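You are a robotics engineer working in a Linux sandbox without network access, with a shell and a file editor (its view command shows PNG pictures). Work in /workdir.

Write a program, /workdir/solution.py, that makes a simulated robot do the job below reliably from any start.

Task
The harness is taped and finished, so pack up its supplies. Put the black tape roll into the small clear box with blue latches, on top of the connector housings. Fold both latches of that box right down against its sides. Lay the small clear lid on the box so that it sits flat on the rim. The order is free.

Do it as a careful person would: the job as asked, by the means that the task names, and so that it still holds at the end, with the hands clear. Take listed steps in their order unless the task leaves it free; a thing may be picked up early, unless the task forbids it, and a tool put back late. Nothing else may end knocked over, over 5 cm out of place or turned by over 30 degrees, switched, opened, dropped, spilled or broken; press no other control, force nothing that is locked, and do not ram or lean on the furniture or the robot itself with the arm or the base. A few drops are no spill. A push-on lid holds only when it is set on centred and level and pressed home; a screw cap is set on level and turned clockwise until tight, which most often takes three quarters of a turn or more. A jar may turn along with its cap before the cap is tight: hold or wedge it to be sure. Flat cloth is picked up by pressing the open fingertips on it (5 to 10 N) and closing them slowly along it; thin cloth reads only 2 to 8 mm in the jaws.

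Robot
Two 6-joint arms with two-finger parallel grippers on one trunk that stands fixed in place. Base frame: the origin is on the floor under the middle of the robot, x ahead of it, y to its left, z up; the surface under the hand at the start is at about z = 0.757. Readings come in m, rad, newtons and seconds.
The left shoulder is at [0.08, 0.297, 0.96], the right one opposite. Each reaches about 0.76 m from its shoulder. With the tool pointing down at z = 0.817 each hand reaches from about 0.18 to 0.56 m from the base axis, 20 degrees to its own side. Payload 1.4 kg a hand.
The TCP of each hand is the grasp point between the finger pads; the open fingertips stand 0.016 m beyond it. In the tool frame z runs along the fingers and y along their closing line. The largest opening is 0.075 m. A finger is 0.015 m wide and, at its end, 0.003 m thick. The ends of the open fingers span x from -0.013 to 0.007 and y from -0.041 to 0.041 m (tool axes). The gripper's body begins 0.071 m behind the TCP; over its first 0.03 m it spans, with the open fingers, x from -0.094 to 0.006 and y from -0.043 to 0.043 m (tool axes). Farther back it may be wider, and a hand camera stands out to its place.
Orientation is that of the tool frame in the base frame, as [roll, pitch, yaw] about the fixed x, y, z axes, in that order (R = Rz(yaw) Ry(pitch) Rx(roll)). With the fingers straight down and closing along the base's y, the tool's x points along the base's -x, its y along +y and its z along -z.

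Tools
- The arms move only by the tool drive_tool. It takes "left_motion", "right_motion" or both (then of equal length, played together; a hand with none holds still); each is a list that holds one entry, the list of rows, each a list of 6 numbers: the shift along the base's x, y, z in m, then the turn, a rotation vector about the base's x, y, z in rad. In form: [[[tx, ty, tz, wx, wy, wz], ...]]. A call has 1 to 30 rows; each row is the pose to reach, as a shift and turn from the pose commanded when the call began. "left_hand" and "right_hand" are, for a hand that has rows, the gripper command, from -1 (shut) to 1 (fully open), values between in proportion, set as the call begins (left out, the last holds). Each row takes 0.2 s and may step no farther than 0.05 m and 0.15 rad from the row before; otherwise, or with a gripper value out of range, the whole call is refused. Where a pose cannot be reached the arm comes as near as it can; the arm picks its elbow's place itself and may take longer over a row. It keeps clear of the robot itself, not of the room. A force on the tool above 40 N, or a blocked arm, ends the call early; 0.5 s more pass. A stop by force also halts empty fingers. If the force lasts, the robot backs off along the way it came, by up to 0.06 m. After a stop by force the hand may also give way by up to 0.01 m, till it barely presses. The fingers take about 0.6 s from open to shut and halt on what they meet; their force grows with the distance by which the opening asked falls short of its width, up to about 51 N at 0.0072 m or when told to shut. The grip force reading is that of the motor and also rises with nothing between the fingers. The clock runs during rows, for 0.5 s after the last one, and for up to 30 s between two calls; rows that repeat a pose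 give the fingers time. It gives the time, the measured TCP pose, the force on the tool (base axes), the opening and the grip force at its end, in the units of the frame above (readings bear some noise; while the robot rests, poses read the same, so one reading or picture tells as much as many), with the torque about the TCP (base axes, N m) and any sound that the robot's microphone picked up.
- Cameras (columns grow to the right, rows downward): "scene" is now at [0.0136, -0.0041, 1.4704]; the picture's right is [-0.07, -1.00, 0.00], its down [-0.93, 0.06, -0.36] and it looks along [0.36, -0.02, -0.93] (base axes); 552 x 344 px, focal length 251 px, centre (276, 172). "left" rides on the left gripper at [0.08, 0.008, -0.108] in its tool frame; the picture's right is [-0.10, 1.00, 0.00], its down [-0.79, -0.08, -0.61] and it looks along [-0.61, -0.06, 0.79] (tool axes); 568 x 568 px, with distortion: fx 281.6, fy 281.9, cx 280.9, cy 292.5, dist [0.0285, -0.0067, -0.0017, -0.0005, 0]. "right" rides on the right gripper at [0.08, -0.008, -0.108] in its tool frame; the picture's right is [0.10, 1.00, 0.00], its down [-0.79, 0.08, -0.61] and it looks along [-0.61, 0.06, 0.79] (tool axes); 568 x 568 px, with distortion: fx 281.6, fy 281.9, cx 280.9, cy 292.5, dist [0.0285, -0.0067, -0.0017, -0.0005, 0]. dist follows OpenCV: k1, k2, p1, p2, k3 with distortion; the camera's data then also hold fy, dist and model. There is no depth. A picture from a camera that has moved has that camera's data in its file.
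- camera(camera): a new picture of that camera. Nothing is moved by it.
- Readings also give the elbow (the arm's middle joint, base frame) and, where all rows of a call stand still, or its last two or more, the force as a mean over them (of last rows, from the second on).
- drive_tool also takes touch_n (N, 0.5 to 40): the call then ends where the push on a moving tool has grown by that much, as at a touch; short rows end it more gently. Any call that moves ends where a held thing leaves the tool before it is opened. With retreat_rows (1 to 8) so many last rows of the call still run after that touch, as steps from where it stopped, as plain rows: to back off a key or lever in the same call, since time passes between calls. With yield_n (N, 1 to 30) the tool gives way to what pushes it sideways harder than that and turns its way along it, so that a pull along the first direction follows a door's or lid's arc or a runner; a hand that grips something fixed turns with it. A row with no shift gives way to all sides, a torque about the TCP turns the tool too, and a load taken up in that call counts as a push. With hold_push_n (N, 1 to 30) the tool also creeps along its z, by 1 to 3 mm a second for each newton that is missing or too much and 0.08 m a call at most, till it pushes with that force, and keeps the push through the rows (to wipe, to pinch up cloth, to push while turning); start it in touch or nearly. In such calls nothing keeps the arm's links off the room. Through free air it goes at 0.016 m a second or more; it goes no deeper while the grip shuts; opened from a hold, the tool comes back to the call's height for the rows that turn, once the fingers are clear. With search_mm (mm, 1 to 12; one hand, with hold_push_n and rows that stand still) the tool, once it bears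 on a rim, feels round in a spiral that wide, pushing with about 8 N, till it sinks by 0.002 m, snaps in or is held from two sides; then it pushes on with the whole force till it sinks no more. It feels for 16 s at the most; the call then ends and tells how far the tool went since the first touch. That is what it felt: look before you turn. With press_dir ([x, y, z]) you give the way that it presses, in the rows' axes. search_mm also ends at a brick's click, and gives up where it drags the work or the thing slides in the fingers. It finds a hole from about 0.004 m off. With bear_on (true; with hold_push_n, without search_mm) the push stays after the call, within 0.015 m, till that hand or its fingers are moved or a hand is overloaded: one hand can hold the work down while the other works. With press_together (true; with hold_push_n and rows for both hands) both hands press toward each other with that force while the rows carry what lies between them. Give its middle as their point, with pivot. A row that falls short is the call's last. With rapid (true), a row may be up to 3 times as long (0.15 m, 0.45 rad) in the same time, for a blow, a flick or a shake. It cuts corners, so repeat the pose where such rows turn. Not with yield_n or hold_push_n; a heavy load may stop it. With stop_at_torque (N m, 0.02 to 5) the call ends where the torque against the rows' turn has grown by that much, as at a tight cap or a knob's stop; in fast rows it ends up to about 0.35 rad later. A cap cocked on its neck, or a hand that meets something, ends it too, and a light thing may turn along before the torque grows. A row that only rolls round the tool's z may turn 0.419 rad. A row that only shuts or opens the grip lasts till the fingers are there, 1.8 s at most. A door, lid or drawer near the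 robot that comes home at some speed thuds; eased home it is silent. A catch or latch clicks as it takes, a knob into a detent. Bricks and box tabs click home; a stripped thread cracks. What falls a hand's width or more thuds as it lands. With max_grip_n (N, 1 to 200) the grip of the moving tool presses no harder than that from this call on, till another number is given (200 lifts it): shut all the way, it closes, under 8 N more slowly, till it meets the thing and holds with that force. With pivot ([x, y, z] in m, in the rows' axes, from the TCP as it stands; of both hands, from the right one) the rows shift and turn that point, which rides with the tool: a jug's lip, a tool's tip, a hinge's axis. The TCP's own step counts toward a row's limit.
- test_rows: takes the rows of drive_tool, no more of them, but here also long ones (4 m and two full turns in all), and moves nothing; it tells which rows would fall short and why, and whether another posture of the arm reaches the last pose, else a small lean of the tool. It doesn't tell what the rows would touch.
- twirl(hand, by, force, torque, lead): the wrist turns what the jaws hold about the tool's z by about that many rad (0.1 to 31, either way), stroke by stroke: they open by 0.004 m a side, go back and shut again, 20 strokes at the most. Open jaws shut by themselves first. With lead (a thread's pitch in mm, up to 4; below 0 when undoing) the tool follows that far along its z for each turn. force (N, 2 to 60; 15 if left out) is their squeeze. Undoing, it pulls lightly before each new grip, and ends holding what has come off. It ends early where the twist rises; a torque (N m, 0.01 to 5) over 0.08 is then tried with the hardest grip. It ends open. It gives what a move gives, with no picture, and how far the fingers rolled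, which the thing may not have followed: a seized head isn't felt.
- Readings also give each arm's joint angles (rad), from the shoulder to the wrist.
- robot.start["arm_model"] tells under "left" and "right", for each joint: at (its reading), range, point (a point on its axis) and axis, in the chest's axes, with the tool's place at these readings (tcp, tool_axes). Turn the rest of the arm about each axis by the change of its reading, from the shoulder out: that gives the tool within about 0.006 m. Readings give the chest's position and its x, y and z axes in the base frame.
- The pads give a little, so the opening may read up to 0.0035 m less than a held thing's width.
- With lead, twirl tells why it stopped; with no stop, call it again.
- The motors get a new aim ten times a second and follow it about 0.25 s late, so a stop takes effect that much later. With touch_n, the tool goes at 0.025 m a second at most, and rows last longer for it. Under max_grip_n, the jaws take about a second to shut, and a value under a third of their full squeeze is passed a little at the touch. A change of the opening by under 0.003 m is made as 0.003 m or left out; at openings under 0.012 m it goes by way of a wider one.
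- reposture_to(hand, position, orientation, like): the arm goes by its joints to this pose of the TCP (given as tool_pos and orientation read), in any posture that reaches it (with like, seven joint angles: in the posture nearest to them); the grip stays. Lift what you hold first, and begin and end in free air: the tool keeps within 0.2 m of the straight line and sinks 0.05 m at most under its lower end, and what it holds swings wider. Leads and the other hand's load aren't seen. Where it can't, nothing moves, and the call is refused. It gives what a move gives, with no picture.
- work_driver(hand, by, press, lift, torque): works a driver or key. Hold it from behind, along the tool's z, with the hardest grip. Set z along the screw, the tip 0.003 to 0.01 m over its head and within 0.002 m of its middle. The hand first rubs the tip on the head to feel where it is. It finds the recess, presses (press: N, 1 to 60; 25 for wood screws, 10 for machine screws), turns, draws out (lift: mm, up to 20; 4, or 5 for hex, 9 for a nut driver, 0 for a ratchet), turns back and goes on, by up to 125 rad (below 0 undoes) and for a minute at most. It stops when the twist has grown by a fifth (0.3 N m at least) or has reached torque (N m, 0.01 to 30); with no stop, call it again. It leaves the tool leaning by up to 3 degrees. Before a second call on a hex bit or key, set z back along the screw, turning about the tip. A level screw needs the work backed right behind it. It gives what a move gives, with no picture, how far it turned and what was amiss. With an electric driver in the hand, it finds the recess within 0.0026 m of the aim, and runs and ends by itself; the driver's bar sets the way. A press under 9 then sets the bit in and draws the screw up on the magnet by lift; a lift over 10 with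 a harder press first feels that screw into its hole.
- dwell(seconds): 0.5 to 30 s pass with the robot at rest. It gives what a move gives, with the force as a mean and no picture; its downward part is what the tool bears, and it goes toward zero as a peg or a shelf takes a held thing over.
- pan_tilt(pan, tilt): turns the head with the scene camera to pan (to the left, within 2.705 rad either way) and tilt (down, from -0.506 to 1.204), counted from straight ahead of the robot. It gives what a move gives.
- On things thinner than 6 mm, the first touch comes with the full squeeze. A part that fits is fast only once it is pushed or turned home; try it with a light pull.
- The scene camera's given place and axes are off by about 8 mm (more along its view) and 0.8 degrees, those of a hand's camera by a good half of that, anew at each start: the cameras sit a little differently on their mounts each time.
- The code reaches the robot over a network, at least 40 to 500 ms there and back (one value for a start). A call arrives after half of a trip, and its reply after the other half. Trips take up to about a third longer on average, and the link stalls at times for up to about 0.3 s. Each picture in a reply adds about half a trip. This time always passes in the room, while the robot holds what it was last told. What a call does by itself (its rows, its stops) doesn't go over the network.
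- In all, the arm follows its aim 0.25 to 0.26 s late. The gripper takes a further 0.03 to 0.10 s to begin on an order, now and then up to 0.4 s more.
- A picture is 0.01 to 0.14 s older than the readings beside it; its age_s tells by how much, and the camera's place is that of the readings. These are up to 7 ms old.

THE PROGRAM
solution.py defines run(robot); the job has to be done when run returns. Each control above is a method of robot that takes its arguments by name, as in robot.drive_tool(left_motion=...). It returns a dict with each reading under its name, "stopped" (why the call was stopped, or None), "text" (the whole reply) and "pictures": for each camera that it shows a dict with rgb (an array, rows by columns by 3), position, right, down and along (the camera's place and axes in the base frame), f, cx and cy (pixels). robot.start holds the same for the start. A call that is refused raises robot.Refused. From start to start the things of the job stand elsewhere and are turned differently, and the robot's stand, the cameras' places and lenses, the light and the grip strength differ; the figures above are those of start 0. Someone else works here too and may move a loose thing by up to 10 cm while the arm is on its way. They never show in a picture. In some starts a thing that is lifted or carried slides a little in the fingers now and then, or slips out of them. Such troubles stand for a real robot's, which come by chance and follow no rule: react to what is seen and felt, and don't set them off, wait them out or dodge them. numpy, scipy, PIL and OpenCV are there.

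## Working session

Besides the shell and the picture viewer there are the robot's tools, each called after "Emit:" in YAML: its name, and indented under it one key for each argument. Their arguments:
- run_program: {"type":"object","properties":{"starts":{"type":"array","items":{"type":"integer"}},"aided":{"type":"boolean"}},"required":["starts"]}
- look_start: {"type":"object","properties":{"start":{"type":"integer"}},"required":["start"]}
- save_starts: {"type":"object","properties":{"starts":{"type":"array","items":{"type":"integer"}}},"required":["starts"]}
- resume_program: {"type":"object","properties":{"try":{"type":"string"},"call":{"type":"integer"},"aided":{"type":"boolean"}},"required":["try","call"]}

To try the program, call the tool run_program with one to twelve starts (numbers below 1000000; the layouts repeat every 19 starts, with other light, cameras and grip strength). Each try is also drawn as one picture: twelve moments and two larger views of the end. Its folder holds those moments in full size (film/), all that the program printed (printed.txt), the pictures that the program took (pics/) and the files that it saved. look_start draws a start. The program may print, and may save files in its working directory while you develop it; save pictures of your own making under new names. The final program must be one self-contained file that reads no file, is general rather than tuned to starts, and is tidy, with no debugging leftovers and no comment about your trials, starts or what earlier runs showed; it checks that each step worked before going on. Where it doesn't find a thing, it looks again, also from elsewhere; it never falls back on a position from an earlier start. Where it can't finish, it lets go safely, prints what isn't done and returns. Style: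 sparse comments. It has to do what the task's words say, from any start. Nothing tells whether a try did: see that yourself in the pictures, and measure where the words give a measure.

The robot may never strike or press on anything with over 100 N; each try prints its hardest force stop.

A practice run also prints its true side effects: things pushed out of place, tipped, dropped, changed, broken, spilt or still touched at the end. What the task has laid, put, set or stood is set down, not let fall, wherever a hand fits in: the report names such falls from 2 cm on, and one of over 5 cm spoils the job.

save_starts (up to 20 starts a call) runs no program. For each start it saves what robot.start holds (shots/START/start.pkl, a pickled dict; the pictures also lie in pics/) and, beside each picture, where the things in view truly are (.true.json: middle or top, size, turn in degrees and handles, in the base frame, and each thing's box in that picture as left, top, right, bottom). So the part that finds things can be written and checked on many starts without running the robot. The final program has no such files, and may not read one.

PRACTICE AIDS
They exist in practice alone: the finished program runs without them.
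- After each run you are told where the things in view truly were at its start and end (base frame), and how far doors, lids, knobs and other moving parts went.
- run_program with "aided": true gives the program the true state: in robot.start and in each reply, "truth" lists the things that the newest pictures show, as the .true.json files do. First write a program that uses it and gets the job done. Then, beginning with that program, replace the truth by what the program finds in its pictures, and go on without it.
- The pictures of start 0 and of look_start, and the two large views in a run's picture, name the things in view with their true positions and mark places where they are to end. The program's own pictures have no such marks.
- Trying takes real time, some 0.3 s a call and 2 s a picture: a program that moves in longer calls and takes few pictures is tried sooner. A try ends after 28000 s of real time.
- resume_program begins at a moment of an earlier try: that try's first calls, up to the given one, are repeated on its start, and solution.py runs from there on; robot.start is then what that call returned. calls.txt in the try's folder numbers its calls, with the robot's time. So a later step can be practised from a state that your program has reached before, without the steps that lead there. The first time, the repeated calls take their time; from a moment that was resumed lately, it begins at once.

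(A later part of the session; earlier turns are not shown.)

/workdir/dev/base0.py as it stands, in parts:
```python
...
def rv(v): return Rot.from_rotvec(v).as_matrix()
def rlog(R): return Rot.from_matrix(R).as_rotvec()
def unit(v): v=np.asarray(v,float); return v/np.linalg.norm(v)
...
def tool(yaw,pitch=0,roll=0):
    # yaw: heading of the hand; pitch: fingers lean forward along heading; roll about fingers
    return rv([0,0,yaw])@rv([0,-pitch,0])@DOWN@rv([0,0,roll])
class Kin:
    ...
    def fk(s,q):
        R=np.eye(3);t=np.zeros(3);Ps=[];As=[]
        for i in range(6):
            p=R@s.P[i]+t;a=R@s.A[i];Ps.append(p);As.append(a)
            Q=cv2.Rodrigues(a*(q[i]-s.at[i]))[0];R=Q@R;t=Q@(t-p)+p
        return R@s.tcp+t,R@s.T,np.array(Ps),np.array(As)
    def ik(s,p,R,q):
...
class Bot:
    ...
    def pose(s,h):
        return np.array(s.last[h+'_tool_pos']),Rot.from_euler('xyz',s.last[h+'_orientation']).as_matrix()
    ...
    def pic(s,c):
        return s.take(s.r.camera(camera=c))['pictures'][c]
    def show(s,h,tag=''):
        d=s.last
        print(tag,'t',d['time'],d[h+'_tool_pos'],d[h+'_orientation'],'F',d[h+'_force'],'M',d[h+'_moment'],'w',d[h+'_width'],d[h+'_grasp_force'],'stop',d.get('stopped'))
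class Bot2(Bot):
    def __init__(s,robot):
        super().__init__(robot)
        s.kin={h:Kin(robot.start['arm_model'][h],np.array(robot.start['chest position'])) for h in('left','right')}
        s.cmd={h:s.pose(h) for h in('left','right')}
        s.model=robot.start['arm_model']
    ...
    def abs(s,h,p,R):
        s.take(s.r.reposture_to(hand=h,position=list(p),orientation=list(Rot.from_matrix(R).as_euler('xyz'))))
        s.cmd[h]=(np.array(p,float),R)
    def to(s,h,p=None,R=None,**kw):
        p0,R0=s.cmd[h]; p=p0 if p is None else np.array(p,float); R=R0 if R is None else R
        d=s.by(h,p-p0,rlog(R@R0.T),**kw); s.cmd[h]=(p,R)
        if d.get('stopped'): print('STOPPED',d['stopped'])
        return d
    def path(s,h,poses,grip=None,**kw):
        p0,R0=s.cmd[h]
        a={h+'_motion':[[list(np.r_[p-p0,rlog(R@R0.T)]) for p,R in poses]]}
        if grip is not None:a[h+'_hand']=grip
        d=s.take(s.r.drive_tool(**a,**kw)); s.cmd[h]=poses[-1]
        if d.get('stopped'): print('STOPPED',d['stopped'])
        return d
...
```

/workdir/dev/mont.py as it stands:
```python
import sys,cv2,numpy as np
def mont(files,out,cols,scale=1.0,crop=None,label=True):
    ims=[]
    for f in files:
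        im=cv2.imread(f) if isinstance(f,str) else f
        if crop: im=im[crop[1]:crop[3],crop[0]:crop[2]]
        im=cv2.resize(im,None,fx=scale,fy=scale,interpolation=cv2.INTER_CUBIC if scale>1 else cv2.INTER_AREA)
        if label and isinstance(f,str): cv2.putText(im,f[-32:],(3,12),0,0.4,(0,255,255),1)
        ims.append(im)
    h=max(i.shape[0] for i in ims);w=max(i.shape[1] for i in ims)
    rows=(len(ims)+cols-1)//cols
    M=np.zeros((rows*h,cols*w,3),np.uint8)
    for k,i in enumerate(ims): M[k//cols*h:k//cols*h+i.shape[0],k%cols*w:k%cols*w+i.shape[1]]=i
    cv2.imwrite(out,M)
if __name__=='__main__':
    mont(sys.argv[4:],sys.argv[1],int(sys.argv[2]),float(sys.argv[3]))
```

View /workdir/dev/a.png

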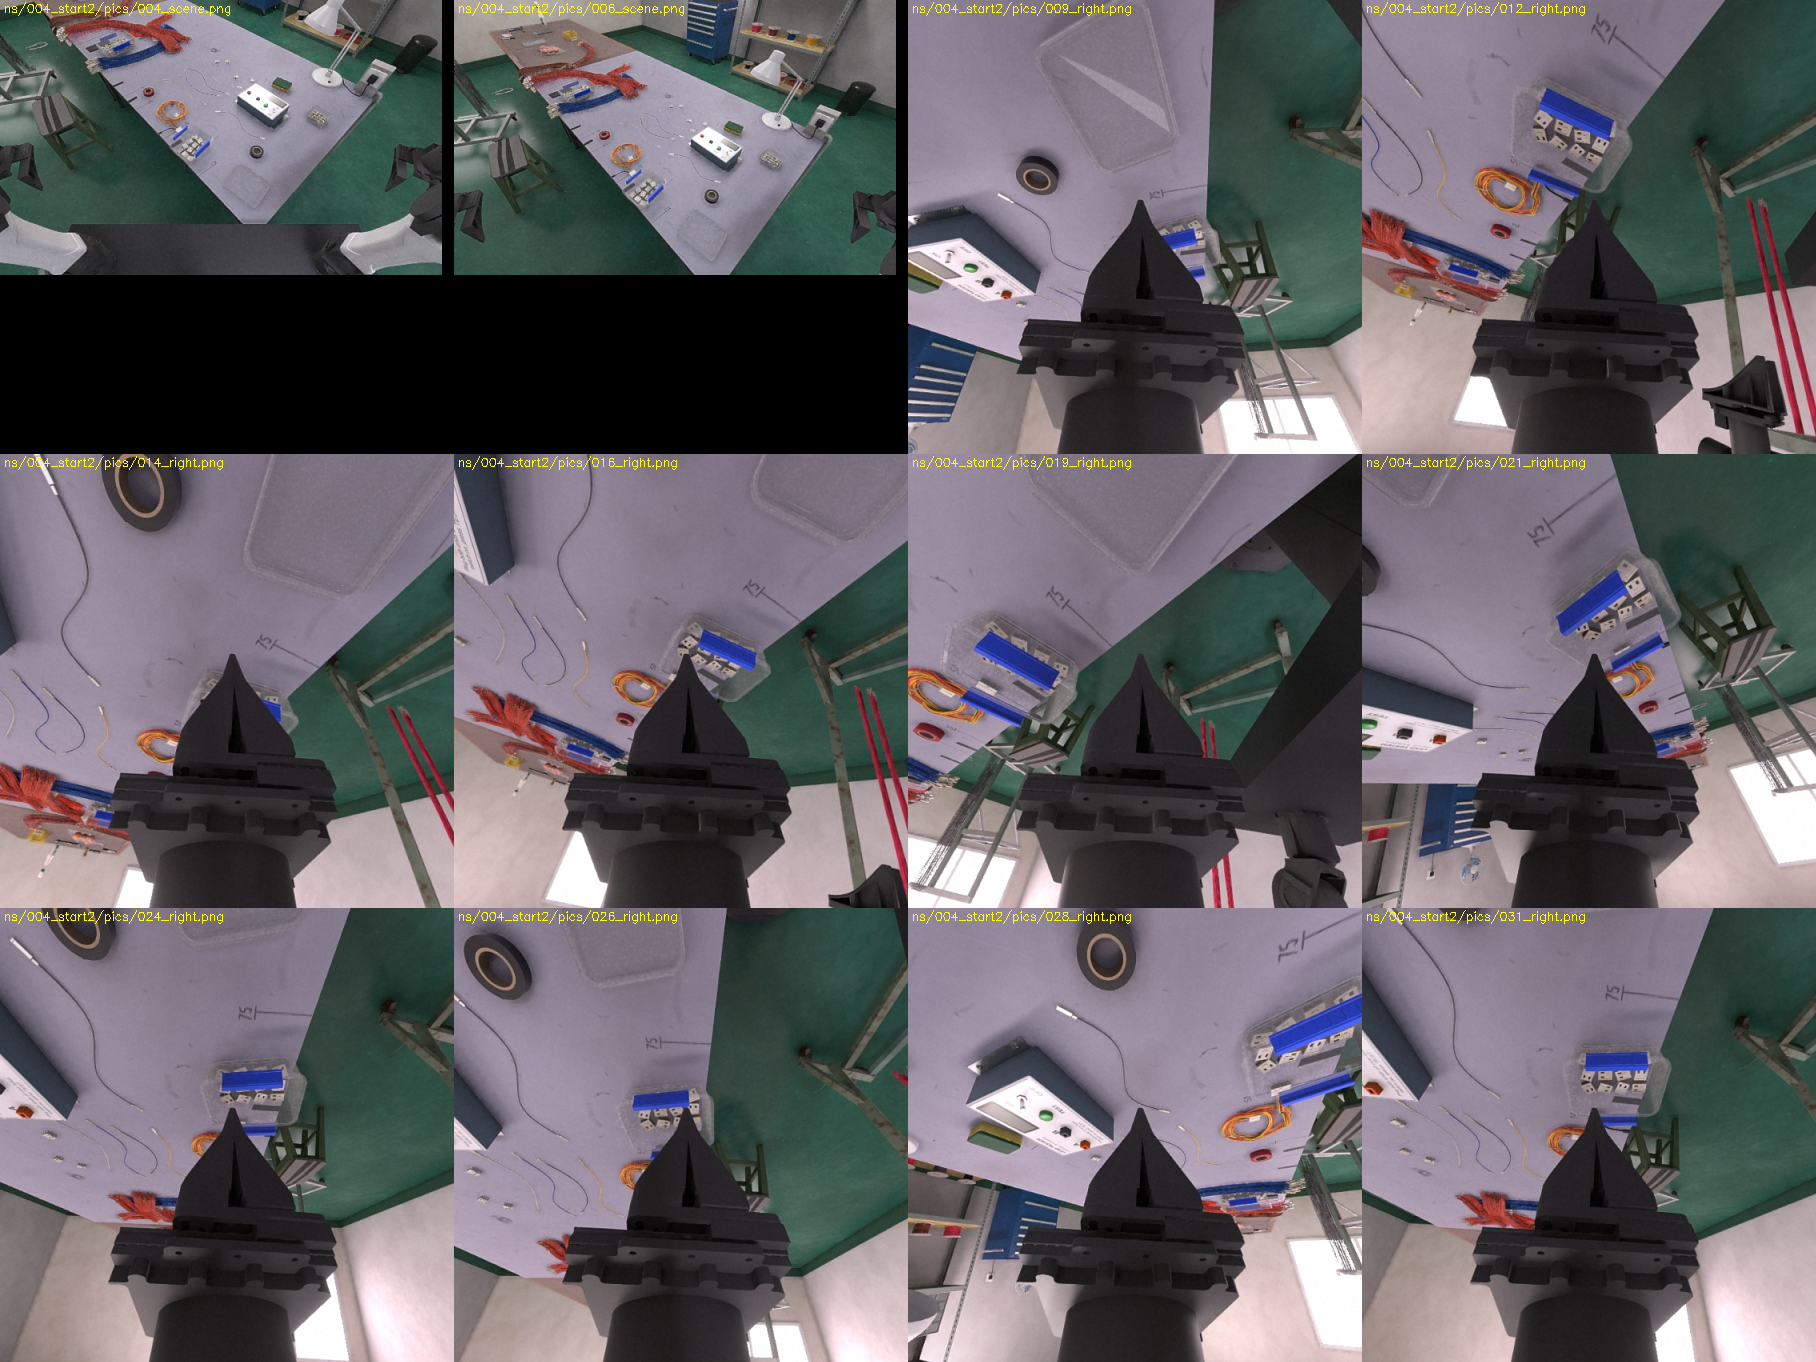

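```bash
cd /workdir; cat > dev/sfm.py <<'E'
import sys,pickle;sys.path.insert(0,'dev')
from base0 import *
import scipy.sparse as sp, scipy.sparse.linalg as spl
def ortho(M): U,_,V=np.linalg.svd(M); return U@V
def camR(c): return ortho(np.c_[c['right'],c['down'],c['along']])
def Kof(c): return np.array([[c['f'],0,c['cx']],[0,c.get('fy',c['f']),c['cy']],[0,0,1.]])
def norm_pts(c,uv): return cv2.undistortPoints(np.asarray(uv,np.float64).reshape(-1,1,2),Kof(c),np.array(c.get('dist',np.zeros(5)),float)).reshape(-1,2)
def grip_mask(pics):
    g=np.array([cv2.GaussianBlur(p['rgb'],(0,0),1).max(2) for p in pics])
    m=(np.percentile(g,85,axis=0)<95).astype(np.uint8)
    m[:230]=0
    return cv2.dilate(m,np.ones((13,13),np.uint8))
sift=cv2.SIFT_create(2500,contrastThreshold=0.015)
def feats(c,mask):
    g=cv2.cvtColor(c['rgb'],cv2.COLOR_RGB2GRAY)
    g=cv2.createCLAHE(2.0,(6,6)).apply(g)
    kp,de=sift.detectAndCompute(g,None if mask is None else (1-mask)*255)
    uv=np.array([k.pt for k in kp])-0.25; de=np.sqrt(de/de.sum(1,keepdims=True))
    return norm_pts(c,uv+OFF),de.astype(np.float32)
OFF=0.5
def skew(v):
    S=np.zeros(v.shape[:-1]+(3,3));S[...,0,1]=-v[...,2];S[...,0,2]=v[...,1];S[...,1,0]=v[...,2];S[...,1,2]=-v[...,0];S[...,2,0]=-v[...,1];S[...,2,1]=v[...,0];return S
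def match(fa,fb,ca,cb):
    S=fa[1]@fb[1].T; j=S.argmax(1); i=np.arange(len(j)); best=S[i,j]; back=S.argmax(0)
    S[i,j]=0; sec=S.max(1)
    ok=(np.sqrt(np.maximum(2-2*best,0))<0.8*np.sqrt(2-2*sec))&(back[j]==i)
    i,j=i[ok],j[ok]
    if len(i)<25: return None
    E,inl=cv2.findEssentialMat(fa[0][i],fb[0][j],np.eye(3),cv2.USAC_MAGSAC,0.999,1.0/280)
    if E is None or inl.sum()<20: return None
    inl=inl.ravel()>0
    n,R,t,m=cv2.recoverPose(E[:3],fa[0][i[inl]],fb[0][j[inl]],np.eye(3))
    if np.linalg.norm(rlog(R@(camR(cb).T@camR(ca)).T))>0.2: return None
    return i[inl],j[inl]
def tracks(F,pairs):
    off=np.r_[0,np.cumsum([len(f[0]) for f in F])]
    a=np.concatenate([off[i]+m[0] for (i,j),m in pairs.items()]);b=np.concatenate([off[j]+m[1] for (i,j),m in pairs.items()])
    n,lab=sp.csgraph.connected_components(sp.coo_matrix((np.ones(len(a)),(a,b)),shape=(off[-1],)*2),directed=False)
    cam=np.repeat(np.arange(len(F)),np.diff(off)); xy=np.concatenate([f[0] for f in F])
    cnt=np.bincount(lab); uq=np.bincount(np.unique(lab*1000+cam)//1000)
    ok=(cnt[lab]>=3)&(uq[lab]==cnt[lab])
    return cam[ok],np.unique(lab[ok],return_inverse=True)[1],xy[ok]
def triang(R,t,cam,pt,xy):
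    d=np.einsum('nij,nj->ni',R[cam],np.c_[xy,np.ones(len(xy))]);d/=np.linalg.norm(d,axis=1,keepdims=True)
    M=np.eye(3)-d[:,:,None]*d[:,None]; n=pt.max()+1
    A=np.zeros((n,3,3));B=np.zeros((n,3));np.add.at(A,pt,M);np.add.at(B,pt,np.einsum('nij,nj->ni',M,t[cam]))
    g=np.zeros((n,3));np.add.at(g,pt,t[cam]+d*0.8);g/=np.bincount(pt)[:,None]
    return np.linalg.solve(A+2e-4*np.eye(3),(B+2e-4*g)[...,None])[...,0],g
def ba(R0,t0,cam,pt,xy,f,st=0.02,sr=0.1,iters=40):
    R=R0.copy();t=t0.copy();X,g=triang(R,t,cam,pt,xy);nc=len(R);n=len(X)
    z=np.einsum('nj,nj->n',R[cam][:,:,2],X[pt]-t[cam]);bad=np.unique(pt[z<0.08]);X[bad]=g[bad]
    for it in range(iters):
        D=X[pt]-t[cam];C=np.einsum('nji,nj->ni',R[cam],D);z=np.maximum(C[:,2],0.03)
        r=(C[:,:2]/z[:,None]-xy)*f; e=np.linalg.norm(r,axis=1)
        s=max(0.7,30*0.75**it);w=1/(1+(e/s)**2)/0.5**2
        Jp=np.zeros((len(r),2,3));Jp[:,0,0]=Jp[:,1,1]=1/z;Jp[:,:,2]=-C[:,:2]/z[:,None]**2
        JX=f*Jp@R[cam].transpose(0,2,1);Jc=np.concatenate([JX@skew(D),-JX],2)
        U=np.zeros((nc,6,6));V=np.zeros((n,3,3));gc=np.zeros((nc,6));gx=np.zeros((n,3))
        JcT=Jc.transpose(0,2,1)*w[:,None,None];JXT=JX.transpose(0,2,1)*w[:,None,None]
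        np.add.at(U,cam,JcT@Jc);np.add.at(V,pt,JXT@JX);np.add.at(gc,cam,(JcT@r[...,None])[...,0]);np.add.at(gx,pt,(JXT@r[...,None])[...,0])
        pw=np.r_[[sr**-2]*3,[st**-2]*3];U+=np.diag(pw)
        gc+=pw*np.c_[Rot.from_matrix(R@R0.transpose(0,2,1)).as_rotvec(),t-t0]
        dist=np.linalg.norm(X-t.mean(0),axis=1)
        V+=np.eye(3)*(30/np.maximum(dist,0.3)**2)[:,None,None];Vi=np.linalg.inv(V)
        W=np.zeros((n,nc,6,3));W[pt,cam]=JcT@JX;W=W.reshape(n,nc*6,3)
        Y=W@Vi
        S=sp.block_diag(list(U)).toarray()-Y.transpose(1,0,2).reshape(nc*6,-1)@W.transpose(1,0,2).reshape(nc*6,-1).T
        dc=np.linalg.solve(S,-gc.ravel()+np.einsum('nij,nj->i',Y,gx))
        dX=-np.einsum('nij,nj->ni',Vi,gx+np.einsum('nij,i->nj',W,dc))
        dX*=np.minimum(1,0.4*dist/np.maximum(np.linalg.norm(dX,axis=1),1e-9))[:,None]
        dc=dc.reshape(nc,6);R=Rot.from_rotvec(dc[:,:3]).as_matrix()@R;t=t+dc[:,3:];X=X+dX
    return R,t,X,e
if __name__=='__main__':
    D=pickle.load(open(sys.argv[1]+'/log.pkl','rb'))
    L=[r for r in D['log'] if r['pic'] is not None and r['tag']!='scene']
    masks={h:grip_mask([r['pic'] for r in L if r['h']==h]) for h in('left','right')}
    F=[feats(r['pic'],masks[r['h']]) for r in L];pairs={}
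    for i in range(len(L)):
        for j in range(i):
            m=match(F[i],F[j],L[i]['pic'],L[j]['pic'])
            if m is not None:pairs[i,j]=m
    cam,pt,xy=tracks(F,pairs);print(len(L),len(pairs),pt.max(),len(pt))
    R0=np.array([camR(r['pic']) for r in L]);t0=np.array([r['pic']['position'] for r in L])
    R,t,X,e=ba(R0,t0,cam,pt,xy,280)
    print('med',np.median(e),(e<1.5).mean())
    cnt=np.bincount(cam[e<1.5],minlength=len(L))
    np.set_printoptions(precision=1,suppress=True,linewidth=170)
    for i,r in enumerate(L):
        dR=R[i]@R0[i].T; tcp=r['read'][0]; Rt=r['read'][1]
        print(r['h'],r['tag'],cnt[i],'rot',np.degrees(rlog(dR)),'toolfr',np.degrees(rlog(dR)@Rt),'dcam',(t[i]-t0[i])*1e3,'dtcp',(dR@(tcp-t0[i])+t[i]-tcp)*1e3)
    pickle.dump(dict(R=R,t=t,X=X,cnt=cnt,cam=cam,pt=pt,e=e),open(sys.argv[1]+'/sfm.pkl','wb'))
E
time python3 dev/sfm.py runs/004_start2
```

```text
66 794 2734 15334
med 0.3466098245494691 0.8712664666753619
right view 191 rot [-1.3 -0.6  2.1] toolfr [ 0.8  0.1 -2.4] dcam [17.3 10.5 -1.8] dtcp [16.1 12.  -2.1]
right view 257 rot [-1.8 -1.1  2. ] toolfr [ 0.7  0.8 -2.7] dcam [0.8 0.1 1.7] dtcp [-1.7 -0.  -0.6]
right view 133 rot [-1.  -0.4  2.3] toolfr [ 0.3  0.4 -2.5] dcam [-0.2 17.7 11.7] dtcp [-3.  18.3 10.6]
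right view 184 rot [-1.2 -0.4  2.1] toolfr [ 0.   0.4 -2.4] dcam [-5.2 15.9  3.3] dtcp [-8.3 16.6  1.6]
right view 101 rot [-1.7 -1.2  2.2] toolfr [ 0.9  1.2 -2.7] dcam [13.8 10.   9.7] dtcp [11.7  8.2  7.2]
right view 257 rot [-1.8 -0.8  2.2] toolfr [ 0.9  0.2 -2.8] dcam [ 1.2 -9.3  3.3] dtcp [ 0.3 -7.   3.4]
right view 235 rot [-1.5 -0.6  2.3] toolfr [ 0.5  0.4 -2.7] dcam [ 3.5  6.6 -0. ] dtcp [ 1.1  8.4 -1. ]
right view 190 rot [-1.6 -0.9  2.2] toolfr [ 1.3  0.3 -2.5] dcam [ 9.8 -1.7 -3.8] dtcp [ 8.6 -1.2 -4.5]
right view 121 rot [-0.9  0.1  2.1] toolfr [-0.2  0.4 -2.3] dcam [-6.7 16.9  2.1] dtcp [-8.1 20.3  1.4]
right view 239 rot [-1.4 -0.7  2.1] toolfr [ 0.7  0.4 -2.6] dcam [-0.5  4.6 -1.9] dtcp [-2.6  5.9 -2.9]
right view 179 rot [-0.6 -0.1  2.4] toolfr [ 0.3  0.2 -2.4] dcam [ 1.2 19.5  4.5] dtcp [-1.1 21.4  3.9]
right view 156 rot [-0.8  0.1  2.4] toolfr [ 0.3  0.3 -2.5] dcam [-12.4   4.6  -3.4] dtcp [-12.3   7.7  -3.5]
right view 228 rot [-1.4 -0.8  2.2] toolfr [ 1.3  0.2 -2.4] dcam [ 9.9 -1.8 -1.7] dtcp [ 8.9 -1.4 -2.2]
right view 140 rot [-0.8 -0.3  2.4] toolfr [ 0.5  0.4 -2.5] dcam [ 1.6 17.8  1.2] dtcp [-1.1 18.2  0.4]
right view 153 rot [-1.3 -0.4  2.2] toolfr [ 1.  -0.7 -2.3] dcam [ 9.5 -6.4 -3. ] dtcp [10.9 -5.5 -2. ]
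right view 263 rot [-1.6 -0.6  2. ] toolfr [ 0.9  0.2 -2.4] dcam [ 0.2 -3.9  9.1] dtcp [-1.  -2.4  8.6]
right view 137 rot [-0.9  0.   2.4] toolfr [ 0.5  0.1 -2.5] dcam [-10.9   2.    9.7] dtcp [-10.7   4.7   9.8]
right view 303 rot [-1.3 -0.4  2.1] toolfr [ 0.9  0.3 -2.4] dcam [3.9 1.7 3.5] dtcp [2.5 3.  2.9]
right view 189 rot [-1.2  0.   2.3] toolfr [ 0.6  0.3 -2.5] dcam [-10.   -1.1  -6.7] dtcp [-9.4  1.4 -6.4]
right view 207 rot [-1.4 -0.5  2.2] toolfr [ 1.  -0.4 -2.4] dcam [ 7.9 -6.6 -4.7] dtcp [ 8.5 -5.2 -4. ]
right view 245 rot [-1.2 -0.4  2.1] toolfr [ 1.   0.2 -2.2] dcam [ 0.9 -2.8 10.3] dtcp [-0.2 -1.9  9.9]
right view 210 rot [-2.3 -1.3  2.1] toolfr [ 1.7  0.2 -2.9] dcam [ 11.8 -21.4   5. ] dtcp [ 10.8 -20.6   4.4]
right view 214 rot [-1.3 -0.5  2.4] toolfr [ 1.  -0.4 -2.6] dcam [ 8.8 -3.6 -5.5] dtcp [ 9.3 -2.  -4.8]
right view 244 rot [-2.1 -1.4  2. ] toolfr [ 2.  -0.3 -2.5] dcam [ 17.3 -21.6   4. ] dtcp [ 17.6 -21.7   4.2]
right view 110 rot [-1.  -0.4  2.4] toolfr [ 0.2  0.7 -2.6] dcam [-3.5 19.2  1.2] dtcp [-6.7 17.9 -0.3]
right view 211 rot [-2.2 -1.6  1.9] toolfr [ 1.4  1.1 -2.8] dcam [  9.1 -18.9  -1.9] dtcp [  7.3 -19.4  -4.4]
right step 279 rot [-0.8 -0.6  2.5] toolfr [ 0.7 -0.1 -2.6] dcam [ 1.6  8.4 10.1] dtcp [ 0.4 10.4 10.1]
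right step 260 rot [-0.9 -0.3  2.5] toolfr [ 0.7  0.1 -2.6] dcam [-1.1  8.7 10.7] dtcp [-2.8 10.5 10.3]
right step 250 rot [-1.  -0.3  2.2] toolfr [ 0.8  0.2 -2.3] dcam [ 4.2  7.4 10. ] dtcp [2.8 8.6 9.5]
right step 294 rot [-1.  -0.4  2.2] toolfr [ 0.8  0.1 -2.3] dcam [ 2.3  4.4 10.1] dtcp [1.1 5.7 9.8]
right step 244 rot [-0.9 -0.2  2.5] toolfr [ 0.7  0.2 -2.6] dcam [ 1.8 10.4 10.6] dtcp [ 0.1 12.  10.1]
right step 293 rot [-1.  -0.3  2.2] toolfr [ 0.8  0.2 -2.3] dcam [1.8 7.5 7.3] dtcp [0.4 8.8 6.9]
right step 264 rot [-1.  -0.3  2.2] toolfr [ 0.8  0.2 -2.3] dcam [ 2.5  7.2 11.8] dtcp [ 1.1  8.5 11.3]
left view 88 rot [ 3.8 -0.2 -3.9] toolfr [0.1 3.  4.6] dcam [ 8.6  6.7 -4. ] dtcp [  1.9   9.2 -10.8]
left view 149 rot [ 2.5  0.4 -4.2] toolfr [-0.2  1.3  4.7] dcam [  0.7 -14.4   0.6] dtcp [ -3.2 -19.9  -2.3]
left view 111 rot [ 0.6  0.7 -4. ] toolfr [0.7 0.7 4. ] dcam [  1.6 -26.6   2.2] dtcp [ -3.2 -31.7   0.5]
left view 210 rot [ 0.9  0.7 -4.2] toolfr [-0.1  1.2  4.2] dcam [-28.  -17.3  -5.9] dtcp [-26.2 -23.5  -6.6]
left view 150 rot [ 1.1  1.2 -3.5] toolfr [-1.1  1.2  3.5] dcam [ 3.  -2.1 -0.6] dtcp [ 0.8 -5.4 -2.3]
left view 122 rot [ 0.4  0.9 -3.9] toolfr [0.3 1.1 3.9] dcam [-23.5 -15.    8.1] dtcp [-25.9 -21.1   6.4]
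left view 43 rot [-1.2  0.7 -3.3] toolfr [ 1.2 -0.3  3.4] dcam [-11.2 -29.3  -1.3] dtcp [-16.3 -34.   -0.5]
left view 236 rot [ 0.4  1.3 -3.3] toolfr [-1.   0.8  3.3] dcam [-6.6  3.4 -5.5] dtcp [-7.2  0.1 -6.8]
left view 162 rot [ 1.4  0.9 -4.1] toolfr [-0.2  1.2  4.3] dcam [-33.1  -9.7   8.5] dtcp [-33.4 -16.1   7.1]
left view 269 rot [ 1.7  0.5 -3.9] toolfr [-0.7  0.9  4.1] dcam [ -5.  -10.9  -7. ] dtcp [ -4.8 -16.1  -7.6]
left view 103 rot [ 3.8 -0.3 -3.9] toolfr [-1.9  1.9  4.7] dcam [  1.2  18.7 -13.8] dtcp [ -2.8  16.5 -17.6]
left view 232 rot [ 2.4  0.7 -4. ] toolfr [0.1 1.9 4.3] dcam [ 0.7 -9.4  0.6] dtcp [ -5.8 -11.1  -3.5]
left view 158 rot [ 0.4  1.3 -3.5] toolfr [-0.8  1.   3.5] dcam [-1.1 -0.5  4. ] dtcp [-2.8 -4.2  2.5]
left view 195 rot [-0.3  0.9 -3.8] toolfr [0.4 1.1 3.7] dcam [-11.2 -19.8   2.8] dtcp [-11.9 -26.1   1.4]
left view 112 rot [ 1.6  1.7 -3.4] toolfr [1.4 1.6 3.6] dcam [-27.3  -6.9   2.4] dtcp [-34.7  -8.2  -1.7]
left view 109 rot [ 2.9  0.7 -3.9] toolfr [0.4 2.7 4.1] dcam [ 9.6 -0.8 -2.4] dtcp [ 2.3  1.9 -7.4]
left view 128 rot [ 3.   0.5 -4.2] toolfr [0.3 2.  4.7] dcam [-9.4 -0.6  3.5] dtcp [-16.5  -1.5  -1.7]
left view 44 rot [ 4.  -0.2 -4. ] toolfr [-1.5  2.8  4.7] dcam [10.  18.8  1.2] dtcp [ 4.4 18.4 -4.6]
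left view 257 rot [ 1.2  1.1 -3.9] toolfr [-1.3  0.8  4. ] dcam [-14.8   4.4   0.1] dtcp [-14.9   0.6  -0.9]
left view 122 rot [ 2.1  0.6 -3.7] toolfr [-1.2  1.3  3.9] dcam [10.3 -5.9 -1.8] dtcp [ 7.4 -9.  -3.9]
left view 116 rot [ 0.9  1.2 -3.2] toolfr [1.1 1.  3.2] dcam [ -2.8 -15.5  -5.9] dtcp [ -9.6 -13.5  -7. ]
left view 208 rot [ 1.9  0.7 -4.3] toolfr [0.5 1.3 4.5] dcam [-17.1 -13.4  -0.8] dtcp [-22.7 -18.1  -4.1]
left view 273 rot [ 2.1  0.8 -3.8] toolfr [-1.8  0.6  4. ] dcam [-15.6  16.3  -5.2] dtcp [-16.   13.5  -6. ]
left view 216 rot [ 1.   1.1 -3.8] toolfr [0.6 1.4 3.9] dcam [ -2.2 -16.9  -3.1] dtcp [ -8.9 -18.8  -5.4]
left view 56 rot [ 3.7 -0.1 -3.9] toolfr [0.7 3.2 4.4] dcam [13.1  9.3 -5.1] dtcp [  6.4  14.3 -11.7]
left view 117 rot [ 3.2  0.2 -4.2] toolfr [-0.2  2.   4.9] dcam [-10.8   6.8   7.4] dtcp [-16.8   3.8   2.5]
left step 346 rot [ 1.5  1.3 -3.7] toolfr [-0.3  1.9  3.7] dcam [-3.2  2.3  3.8] dtcp [-8.9  0.4  0.8]
left step 331 rot [ 1.4  1.2 -3.8] toolfr [-0.3  1.7  3.9] dcam [-7.   1.5  4.1] dtcp [-12.5  -0.9   1.3]
left step 347 rot [ 1.4  1.4 -3.6] toolfr [-0.3  1.9  3.6] dcam [-1.8  2.4  3.7] dtcp [-7.4  0.6  0.8]
left step 334 rot [ 1.3  1.3 -3.8] toolfr [-0.2  1.8  3.8] dcam [-4.4 -1.5  4.7] dtcp [-10.1  -3.9   1.9]
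left step 354 rot [ 1.5  1.2 -3.6] toolfr [-0.4  1.8  3.6] dcam [-3.4  4.   3.6] dtcp [-8.7  2.1  0.8]
left step 339 rot [ 1.4  1.3 -3.8] toolfr [-0.3  1.8  3.8] dcam [-4.3  0.7  1.1] dtcp [-10.   -1.5  -1.7]
left step 342 rot [ 1.4  1.3 -3.8] toolfr [-0.3  1.9  3.8] dcam [-3.7  1.8  6. ] dtcp [-9.5 -0.3  3.1]
real	1m21.740s
user	2m38.884s
sys	0m0.730s
```

```bash
cd /workdir; export OMP_NUM_THREADS=1 OPENBLAS_NUM_THREADS=1; (python3 dev/sfm.py runs/004_start0 > dev/o0.txt & python3 dev/sfm.py runs/004_start17 > dev/o17.txt; wait); head -2 dev/o0.txt dev/o17.txt
cat > dev/fit1.py <<'E'
import sys,pickle;sys.path.insert(0,'dev')
from sfm import *
from scipy.optimize import least_squares
np.set_printoptions(precision=1,suppress=True,linewidth=170)
def load(d):
    D=pickle.load(open(d+'/log.pkl','rb'));S=pickle.load(open(d+'/sfm.pkl','rb'))
    L=[r for r in D['log'] if r['pic'] is not None and r['tag']!='scene']
    K={h:Kin(D['model'][h],np.array([0,0,0.96])) for h in('left','right')}
    for i,r in enumerate(L):
        k=K[r['h']];r['R']=S['R'][i];r['t']=S['t'][i];r['n']=S['cnt'][i]
        p,R,P,A=k.fk(r['q']); r['P'],r['A']=P,A
        qc,_=k.ik(*r['cmd'],r['q']);r['lag']=qc-r['q']
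        r['R0']=camR(r['pic']);r['t0']=np.array(r['pic']['position'])
        # gravity torque approx
        ms=[(1.0,(P[1]+P[2])/2,1),(1.0,(P[2]+P[3])/2,2),(0.4,P[4],3),(0.4,P[5],4),(0.7,(P[5]+p)/2,5)]
        r['tau']=np.array([sum(A[j]@np.cross(c-P[j],[0,0,-9.8*m]) for m,c,l in ms if l>=j) for j in range(6)])
    return D,L,K
def fit(L,terms,verbose=True):
    nt=len(terms)
    def res(x):
        out=[];G=rv(x[:3]);sc=1+x[6]
        for r in L:
            o=7+(6*nt+6)*(r['h']=='right');y=x[o:o+6*nt+6]
            dq=sum(y[6+6*k:12+6*k]*t(r) for k,t in enumerate(terms))
            R=r['R0']@rv(y[:3]);t=r['t0']+r['read'][1]@y[3:6]
            for j in range(5,-1,-1):
                Q=rv(r['A'][j]*dq[j]);R=Q@R;t=Q@(t-r['P'][j])+r['P'][j]
            c=np.array([0.4,0,0.9]);w=min(1,r['n']/150)**.5
            Rs=G@r['R'];ts=G@(r['t']-c)*sc+c+x[3:6]
            out.append(w*np.r_[rlog(Rs@R.T)/0.003,(ts-t)/0.001])
        return np.r_[np.ravel(out),x[:7]/0.1,np.concatenate([x[o:o+6*nt+6]/np.r_[[0.01]*3,[0.004]*3,[0.05]*6*nt] for o in(7,7+6*nt+6)])]
    o=least_squares(res,np.zeros(7+2*(6*nt+6)),loss='soft_l1',max_nfev=12)
    e=o.fun[:6*len(L)].reshape(-1,6)
    print(' rms rot deg',np.degrees(np.sqrt((e[:,:3]**2).mean(0))*0.003).round(2).tolist(),'pos mm',np.sqrt((e[:,3:]**2).mean(0)),'gauge',o.x[:7]*1000)
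    if verbose:
      for h,oo in(('left',7),('right',7+6*nt+6)): print('  ',h,[(o.x[oo+6*k:oo+6*k+6]*1000) for k in range(nt+1)])
    return o,e
if __name__=='__main__':
  for d in sys.argv[1:]:
    D,L,K=load(d);print(d)
    one=lambda r:1
    fit(L,[one])
    fit(L,[one,lambda r:r['tau']/np.array([1,5,3,1,1,1])])
    fit(L,[one,lambda r:r['tau']/np.array([1,5,3,1,1,1]),lambda r:np.clip(r['lag']/0.004,-1,1)])
    fit(L,[one,lambda r:r['tau']/np.array([1,5,3,1,1,1]),lambda r:np.clip(r['lag']/0.004,-1,1),lambda r:r['q']-np.array([0.5,0.8,1.3,0.7,1.57,0.3])])
E
time python3 dev/fit1.py runs/004_start{2,0,17}
```

```text
==> dev/o0.txt <==
66 707 3701 20367
med 0.3405117083519792 0.885402857563706

==> dev/o17.txt <==
66 718 2812 16298
med 0.3605080088473124 0.8660571849306663
runs/004_start2
 rms rot deg [0.16, 0.12, 0.14] pos mm [1.4 1.3 0.9] gauge [-16.3  41.3 -14.4   0.4  -7.3 -14.8 150.7]
   left [array([  0.8, -24.3,  26.7,   3.8,   3.8,  -6.3]), array([  1.6,   6.4,  15.3,  33.8, -30.9, -40.4])]
   right [array([ -3.9,   3.9,  -9. ,  -2.2,  -7. , -15.4]), array([  3.7,   0.6,  20.2,  31.8,   2.1, -13.4])]
 rms rot deg [0.25, 0.17, 0.15] pos mm [4.3 4.5 2. ] gauge [-12.7  34.4  -3.8  -3.4  -4.8  -8.4  87.8]
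   left [array([  2.8, -22.4,  17.1,   2.9,   2. ,  -7.7]), array([ 12.1,   2.6,   7.5,  19.1, -17.4, -29.4]), array([ 0. ,  0.3, 11.2,  0.1,  1.4,  0.4])]
   right [array([ -2.8,   5. , -10.1,  -6.1,  -4.7, -12.6]), array([ 13.1,  -1.2,   8.8,  14.8,   3.6, -13.4]), array([ 0. , -3.6, 15.1,  3.4,  2.7,  0.8])]
 rms rot deg [0.29, 0.18, 0.15] pos mm [4.6 5.  2.3] gauge [-11.4  29.   -1.2  -3.   -4.5  -6.5  76.3]
   left [array([  4.7, -19.8,  15.8,   2.5,   2.7,  -7. ]), array([ 15.1,   3.1,   6. ,  16.2, -12.5, -26.7]), array([ 0. , -1.3, 10.2,  4.9,  0.8,  0.4]), array([-4.5, -2.4, -3.2,  1.5, -3.8, -2.7])]
   right [array([ -2.7,   6. , -10.8,  -6.8,  -4.2, -11.9]), array([ 14.6,  -0.6,   8.1,  13. ,   6.2, -14.3]), array([-0. , -4.6, 14.5,  3. ,  2.4,  0.2]), array([-2.9, -0.6,  0.9,  0.9, -0.2, -0.6])]
 rms rot deg [0.18, 0.16, 0.15] pos mm [2.  2.  1.4] gauge [-13.8  38.8 -11.5  -1.2  -6.4 -10.7 118.4]
   left [array([  2.4, -23.2,  21.3,   1.7,   3.8,  -7.2]), array([  9.6,   5. ,   6.4,  20. , -23. , -34.6]), array([-0. , -3.7, 10.9,  7.7,  1.3,  0.7]), array([-2.6, -2. , -1.5, -1.2, -3. , -1.6]), array([-12.1, -11.2, -19.6,   7.2,  -0.3,   1.4])]
   right [array([ -3.8,   4.1,  -8.7,  -5.6,  -5.8, -14.9]), array([ 10.7,   1.5,   7.9,  17.1,   2.8, -12.6]), array([ 0. , -6.3, 15.1,  3.5,  3.1,  0.2]), array([-2.3, -1.3, -1.3, -1.1, -0.4, -0.8]), array([-18.6,  -9.1, -17.9,   4.3,  -0.5,   1.2])]
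runs/004_start0
 rms rot deg [0.2, 0.23, 0.15] pos mm [1.6 1.3 0.8] gauge [-10.2   5.3   5.3  -2.7  -7.1  -7.1  31.7]
   left [array([-7. , 11.4, -1.6,  6. , -8.2,  3.3]), array([12.3, -0.3, -3.8, -4. , 11.2,  9.6])]
   right [array([ 5.3, -1.7, -0.3, -0.1, -0.1, -4.2]), array([-6.8, 12.3,  9.2, 15.5, -8.8,  1. ])]
 rms rot deg [0.05, 0.05, 0.13] pos mm [0.5 0.7 0.3] gauge [-11.8  18.2   9.4  -2.8 -11.6 -15.4  48.1]
   left [array([-8.2, -0.1,  1.8,  6.2, -5.4,  6.1]), array([19. ,  1. ,  3.9, -7.5, 13.4, 31.9]), array([ 0. ,  3.6, -3. ,  5.7, 17.6, 29. ])]
   right [array([ 0. , -4.3, -4.9,  2.2,  0.9,  3.8]), array([-22.4,   1.8,   7.2,  31.5, -22.4, -15.4]), array([ 0. ,  3.8, -1.2,  5.9,  6.3, 28.4])]
 rms rot deg [0.13, 0.1, 0.1] pos mm [1.2 0.9 0.6] gauge [-11.4  10.2   6.5  -2.7  -8.6  -9.7  37.2]
   left [array([-7.9, 11. , -4.6,  5.9, -7.6,  4.7]), array([14.7,  1.3, -1.4, -3.3, 11. , 12. ]), array([ 0. ,  0.2, -1.8,  2.9,  0.2,  0. ]), array([-2.2, -1. , -1.9, -0.4, -1. , -0.7])]
   right [array([ 3.2, -0.9, -2.9,  0.7, -0.4, -4.1]), array([-11.2,   7. ,   3.2,  12.5, -10.4,  -1.6]), array([-0. ,  3. ,  5.2,  2.1,  1.4, -0. ]), array([-2.6, -1.2, -0.8,  0.8, -0.2, -0.5])]
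 rms rot deg [0.13, 0.08, 0.1] pos mm [0.9 0.7 0.5] gauge [-11.6  10.8   7.7  -2.6  -8.3  -9.4  34.8]
   left [array([-8.5, 10. , -5.1,  5.5, -7.7,  4.5]), array([14.6,  2.2, -0.7, -3. , 11.9, 11.7]), array([ 0. , -1.1, -0.7,  2.5,  0.3, -0.2]), array([-1.9, -0.8, -1.4, -0.8, -1. , -0.1]), array([-3.8, -4.2, -7.7, -3.9, -0.1, -2.9])]
   right [array([ 2.7, -0.2, -3.1,  0.3, -0.2, -4.1]), array([ -9.5,   6.2,   2.3,  11.1, -10.8,  -2.2]), array([0. , 3.9, 3.9, 2.5, 1.3, 0.1]), array([-2.3, -0.8, -0.8,  0.1, -0.2, -0.4]), array([-9.1, -8.8, -3.5,  6.5, -0.5,  1.3])]
runs/004_start17
 rms rot deg [0.15, 0.21, 0.19] pos mm [3.3 3.5 1.7] gauge [ 4.3  8.5 11.  -2.4  4.4 -4.7 31.3]
   left [array([11.1,  8.6,  2.7,  3.7, -4.2, -3.1]), array([ 1.5, 12.2, 10.1, 16.3, 15.1,  3.9])]
   right [array([ 0.9, -4.6, -6. , -2.8,  1.3, -3.9]), array([ 7.9, -0.8,  2. ,  0.9,  6.7, -1.7])]
 rms rot deg [0.07, 0.07, 0.14] pos mm [0.8 1.1 0.6] gauge [ 15.1  16.   41.4   0.9  12.6 -11.7  96.5]
   left [array([ 6.9,  7.6, -6.3, 11.2, -1.3, -6. ]), array([-13.6,  11.8,   2. ,  26.8,  28.5,  11.8]), array([-0. ,  2. ,  4.5,  5.3,  3.5, -0.2])]
   right [array([  0.8,  -3.3, -12. ,  -3.8,  -7.1,  -6.6]), array([ 20.6,  -2.3,  -1.3,  -4.7, -12.4, -10.1]), array([-0. ,  6.2, -2. ,  5.7, -1.1,  0.5])]
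 rms rot deg [0.05, 0.07, 0.09] pos mm [0.8 0.8 0.5] gauge [ 14.6  16.1  42.2   0.8  13.1 -11.8  94.4]
   left [array([ 6.4,  7.6, -6.4, 11.1, -1.1, -5.4]), array([-14.4,  12. ,   1.7,  27.6,  28.3,  12. ]), array([ 0. ,  1.8,  4. ,  6.9,  3.6, -1.1]), array([-2.9, -0.9, -0.3,  0.6, -0.9, -1.1])]
   right [array([  1.5,  -2.7, -12.3,  -3.4,  -6.8,  -6.2]), array([ 20.2,  -1.1,  -2. ,  -3.4, -12.1, -10.7]), array([ 0. ,  6.4, -3.3,  5.7, -0.9,  0.4]), array([-2.3, -0.8, -0.8, -0.5, -0.3, -0.7])]
 rms rot deg [0.07, 0.09, 0.11] pos mm [1.  1.  0.5] gauge [ 15.1  17.5  42.    1.4  12.2 -11.3  91.2]
   left [array([ 5.4,  8.4, -6.8, 10.4, -1.1, -7.5]), array([-10.7,  10.8,   1.6,  21.9,  27.6,  13.3]), array([-0. ,  4.1,  3.3,  8.4,  3.4, -0.8]), array([-2.3, -0.8, -0.1,  0.2, -0.8, -1. ]), array([-17.2, -15.4,  -8.5,   6.6,  -0.6,   2.6])]
   right [array([  1.7,  -3. , -12.9,  -4.1,  -7.3,  -7.3]), array([ 19.2,   4. ,  -1.1,  -2. , -14.1, -11.5]), array([-0. ,  3.6, -2.2,  3.1, -0.6, -0.1]), array([-1.9, -0.9, -0.5, -0.5, -0.4, -0.5]), array([-3.7, -4.2, -9.5, -8.6,  0.2, -1. ])]
real	0m34.406s
user	0m34.204s
sys	0m0.138s
```

```bash
cd /workdir; cat >> dev/base0.py <<'E'
    def tr(s,*ns):
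        for n in ns:
            for k,t in s.truth.items():
                if n in k: print('     TRUE',k[:12],{k:t[k] for k in t if k in('centre','yaw','tilt','now')})
    def fine(s,h,p,R=None,n=3,tol=0.0015):
        for i in range(n):
            e=np.array(p)-s.pose(h)[0]
            if np.linalg.norm(e)<tol: break
            s.to(h,s.cmd[h][0]+e*0.8)
E
cat > dev/e4.py <<'E'
def run(robot):
    b=Bot2(robot)
    b.abs('right',[0.25,-0.3,1.0],tool(0))
    t=b.truth['left latch of the small parts box']; piv=np.array(t['pivot']); box=np.array(b.truth['small parts box']['centre'])
    out=piv-box;out[2]=0;out=unit(out); head=np.arctan2(out[1],out[0])-np.pi/2; al=np.array([np.cos(head),np.sin(head),0])
    Z=np.array([0,0,1.]);R=tool(head)
    b.abs('left',piv+0.1*Z,R)
    b.to('left',piv+0.06*Z+0.03*al,R,grip=-1); b.pic('left')
    b.to('left',piv+0.06*Z-0.04*al,R); b.pic('left')
    b.to('left',piv+0.06*Z-0.08*al,R); b.to('left',piv+0.02*Z-0.08*al,tool(head,0.3)); b.pic('left')
    b.to('left',piv+0.06*Z-0.08*al,R)
    # right camera watches
    b.to('right',box-0.16*al-0.03*out+0.07*Z+0.0*Z,tool(0.6,0.2),grip=-1); b.pic('right')
    b.to('right',[0.25,-0.2,1.0],tool(0))
    p=piv+0.06*Z-0.022*out
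    b.to('left',p,R); p=piv+0.036*Z-0.022*out; b.to('left',p); b.fine('left',p); b.pic('left'); b.show('left'); b.tr('parts box')
    for i in range(8):
        b.to('left',b.cmd['left'][0]+0.006*out,step=0.003); b.pic('left'); b.show('left'); b.tr('parts box')
E
cat dev/base0.py dev/e4.py > solution.py
```

```text
(no output)
```

Emit:
run_program:
  starts: [0]
  aided: true

```text
start 0: the program ran to its end; ended at 39 s after 35 calls; force stops 0; side effects: small box latch a is still touched; picture: runs/005_start0/film.png
truly, at the start (base frame, m): left latch of the small parts box middle [0.498, 0.196, 0.821], turned to 180.0 degrees (shut 0.0, open 180.0); right latch of the small parts box middle [0.424, 0.094, 0.821], turned to 180.0 degrees (shut 0.0, open 180.0); insulating tape middle [0.48, -0.212, 0.766], turned 19.0 degrees; small parts box middle [0.461, 0.145, 0.785], turned -126.0 degrees; small box lid middle [0.388, -0.03, 0.767], turned 120.0 degrees; small box rim top [0.461, 0.145, 0.812], turned -126.0 degrees; connector housing middle [0.423, 0.172, 0.766], turned 141.0 degrees; connector housing middle [0.406, 0.147, 0.766], turned 162.0 degrees; connector housing middle [0.441, 0.197, 0.766], turned -125.0 degrees; connector housing middle [0.448, 0.154, 0.766], turned -107.0 degrees; connector housing middle [0.43, 0.13, 0.766], turned -27.0 degrees; connector housing middle [0.466, 0.179, 0.766], turned 123.0 degrees; connector housing middle [0.473, 0.136, 0.766], turned -126.0 degrees; connector housing middle [0.455, 0.112, 0.766], turned -17.0 degrees; connector housing middle [0.491, 0.161, 0.766], turned 32.0 degrees; small black harness plug middle [0.504, 0.304, 0.76], turned 137.0 degrees
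truly, at the end (base frame, m): left latch of the small parts box middle [0.512, 0.22, 0.821], turned to 180.0 degrees (shut 0.0, open 180.0); right latch of the small parts box middle [0.448, 0.112, 0.821], turned to 180.0 degrees (shut 0.0, open 180.0); insulating tape middle [0.48, -0.212, 0.766], turned 19.0 degrees; small parts box middle [0.48, 0.166, 0.785], turned -121.0 degrees; small box lid middle [0.388, -0.03, 0.767], turned 120.0 degrees; small box rim top [0.48, 0.166, 0.812], turned -121.0 degrees; connector housing middle [0.508, 0.183, 0.766], turned 37.0 degrees; connector housing middle [0.481, 0.199, 0.766], turned 128.0 degrees; 6-way harness connector middle [0.53, 0.22, 0.762], turned -129.0 degrees; connector housing middle [0.534, 0.168, 0.766], turned -7.0 degrees; connector housing middle [0.455, 0.215, 0.766], turned -119.0 degrees; connector housing middle [0.492, 0.157, 0.766], turned -121.0 degrees; connector housing middle [0.466, 0.173, 0.766], turned -101.0 degrees; black-sleeved harness branch middle [0.528, 0.269, 0.759]; connector housing middle [0.519, 0.141, 0.766], turned -52.0 degrees; connector housing middle [0.439, 0.188, 0.766], turned 147.0 degrees
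truly, parts that move: left latch of the small parts box turns from 0 (shut) to 180 (open) degrees: 180 at the start, 180 to 180 on the way, 180 at the end; right latch of the small parts box turns from 0 (shut) to 180 (open) degrees: 180 at the start, 180 to 180 on the way, 180 at the end
21], 'now': 180.0}
     TRUE small parts  {'centre': [0.461, 0.145, 0.785], 'yaw': -126.0, 'tilt': 0}
 t 27.5 [0.4896, 0.1837, 0.8392] [3.142, 0.012, 2.522] F [-6.6, 1.5, -1.3] M [-0.04, -0.05, 0.04] w 0.0 39.6 stop None
     TRUE left latch o {'centre': [0.498, 0.196, 0.821], 'now': 180.0}
     TRUE right latch  {'centre': [0.424, 0.094, 0.821], 'now': 180.0}
     TRUE small parts  {'centre': [0.461, 0.145, 0.785], 'yaw': -126.0, 'tilt': 0}
 t 29.4 [0.4934, 0.1889, 0.8404] [-3.141, 0.014, 2.522] F [-3.0, 0.9, 1.3] M [-0.12, 0.02, 0.07] w 0.0 39.2 stop None
     TRUE left latch o {'centre': [0.498, 0.196, 0.821], 'now': 180.0}
     TRUE right latch  {'centre': [0.424, 0.094, 0.821], 'now': 180.0}
     TRUE small parts  {'centre': [0.461, 0.145, 0.785], 'yaw': -126.0, 'tilt': 0}
 t 31.1 [0.4948, 0.1929, 0.8405] [-3.141, 0.01, 2.522] F [-7.2, 2.0, -0.2] M [-0.04, 0.0, 0.05] w 0.0 39.1 stop None
     TRUE left latch o {'centre': [0.499, 0.199, 0.821], 'now': 180.0}
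     TRUE right latch  {'centre': [0.427, 0.096, 0.821], 'now': 180.0}
     TRUE small parts  {'centre': [0.463, 0.148, 0.785], 'yaw': -125.0, 'tilt': 0}
 t 32.9 [0.4988, 0.1989, 0.8405] [-3.14, 0.005, 2.524] F [-12.8, 2.9, -0.3] M [-0.01, -0.02, 0.08] w 0.0 39.6 stop None
     TRUE left latch o {'centre': [0.502, 0.206, 0.821], 'now': 180.0}
     TRUE right latch  {'centre': [0.435, 0.099, 0.821], 'now': 180.0}
     TRUE small parts  {'centre': [0.469, 0.152, 0.785], 'yaw': -122.0, 'tilt': 0}
 t 34.6 [0.5024, 0.2029, 0.8407] [3.141, 0.009, 2.522] F [-6.9, 1.2, 0.3] M [0.01, 0.0, 0.02] w 0.0 39.5 stop None
     TRUE left latch o {'centre': [0.506, 0.209, 0.821], 'now': 180.0}
     TRUE right latch  {'centre': [0.435, 0.105, 0.821], 'now': 180.0}
     TRUE small parts  {'centre': [0.471, 0.157, 0.785], 'yaw': -124.0, 'tilt': 0}
 t 36.4 [0.5066, 0.2083, 0.8409] [-3.141, 0.009, 2.524] F [2.9, -0.6, -0.3] M [-0.01, 0.05, 0.05] w 0.0 40.0 stop None
     TRUE left latch o {'centre': [0.51, 0.215, 0.821], 'now': 180.0}
     TRUE right latch  {'centre': [0.443, 0.108, 0.821], 'now': 180.0}
     TRUE small parts  {'centre': [0.476, 0.162, 0.785], 'yaw': -122.0, 'tilt': 0}
 t 38.1 [0.5087, 0.2135, 0.8408] [-3.141, 0.009, 2.522] F [-9.7, 1.4, -0.3] M [0.01, 0.05, 0.03] w 0.0 39.2 stop None
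     TRUE left latch o {'centre': [0.512, 0.22, 0.821], 'now': 180.0}
     TRUE right latch  {'centre': [0.448, 0.112, 0.821], 'now': 180.0}
     TRUE small parts  {'centre': [0.48, 0.166, 0.785], 'yaw': -121.0, 'tilt': 0}
```

```bash
cd /workdir; P=runs/005_start0/pics; ls $P/*.png; python3 dev/mont.py dev/a.png 3 1.15 $(ls $P/*.png | tail -n +4 | head -5) $(ls $P/*.png | tail -n 1)
```

```text
runs/005_start0/pics/000_left.png
runs/005_start0/pics/000_right.png
runs/005_start0/pics/000_scene.png
runs/005_start0/pics/004_left.png
runs/005_start0/pics/007_left.png
runs/005_start0/pics/010_left.png
runs/005_start0/pics/014_right.png
runs/005_start0/pics/022_left.png
runs/005_start0/pics/025_left.png
runs/005_start0/pics/027_left.png
runs/005_start0/pics/029_left.png
runs/005_start0/pics/032_left.png
runs/005_start0/pics/034_left.png
runs/005_start0/pics/036_left.png
runs/005_start0/pics/039_left.png
runs/005_start0/pics/041_left.png
```

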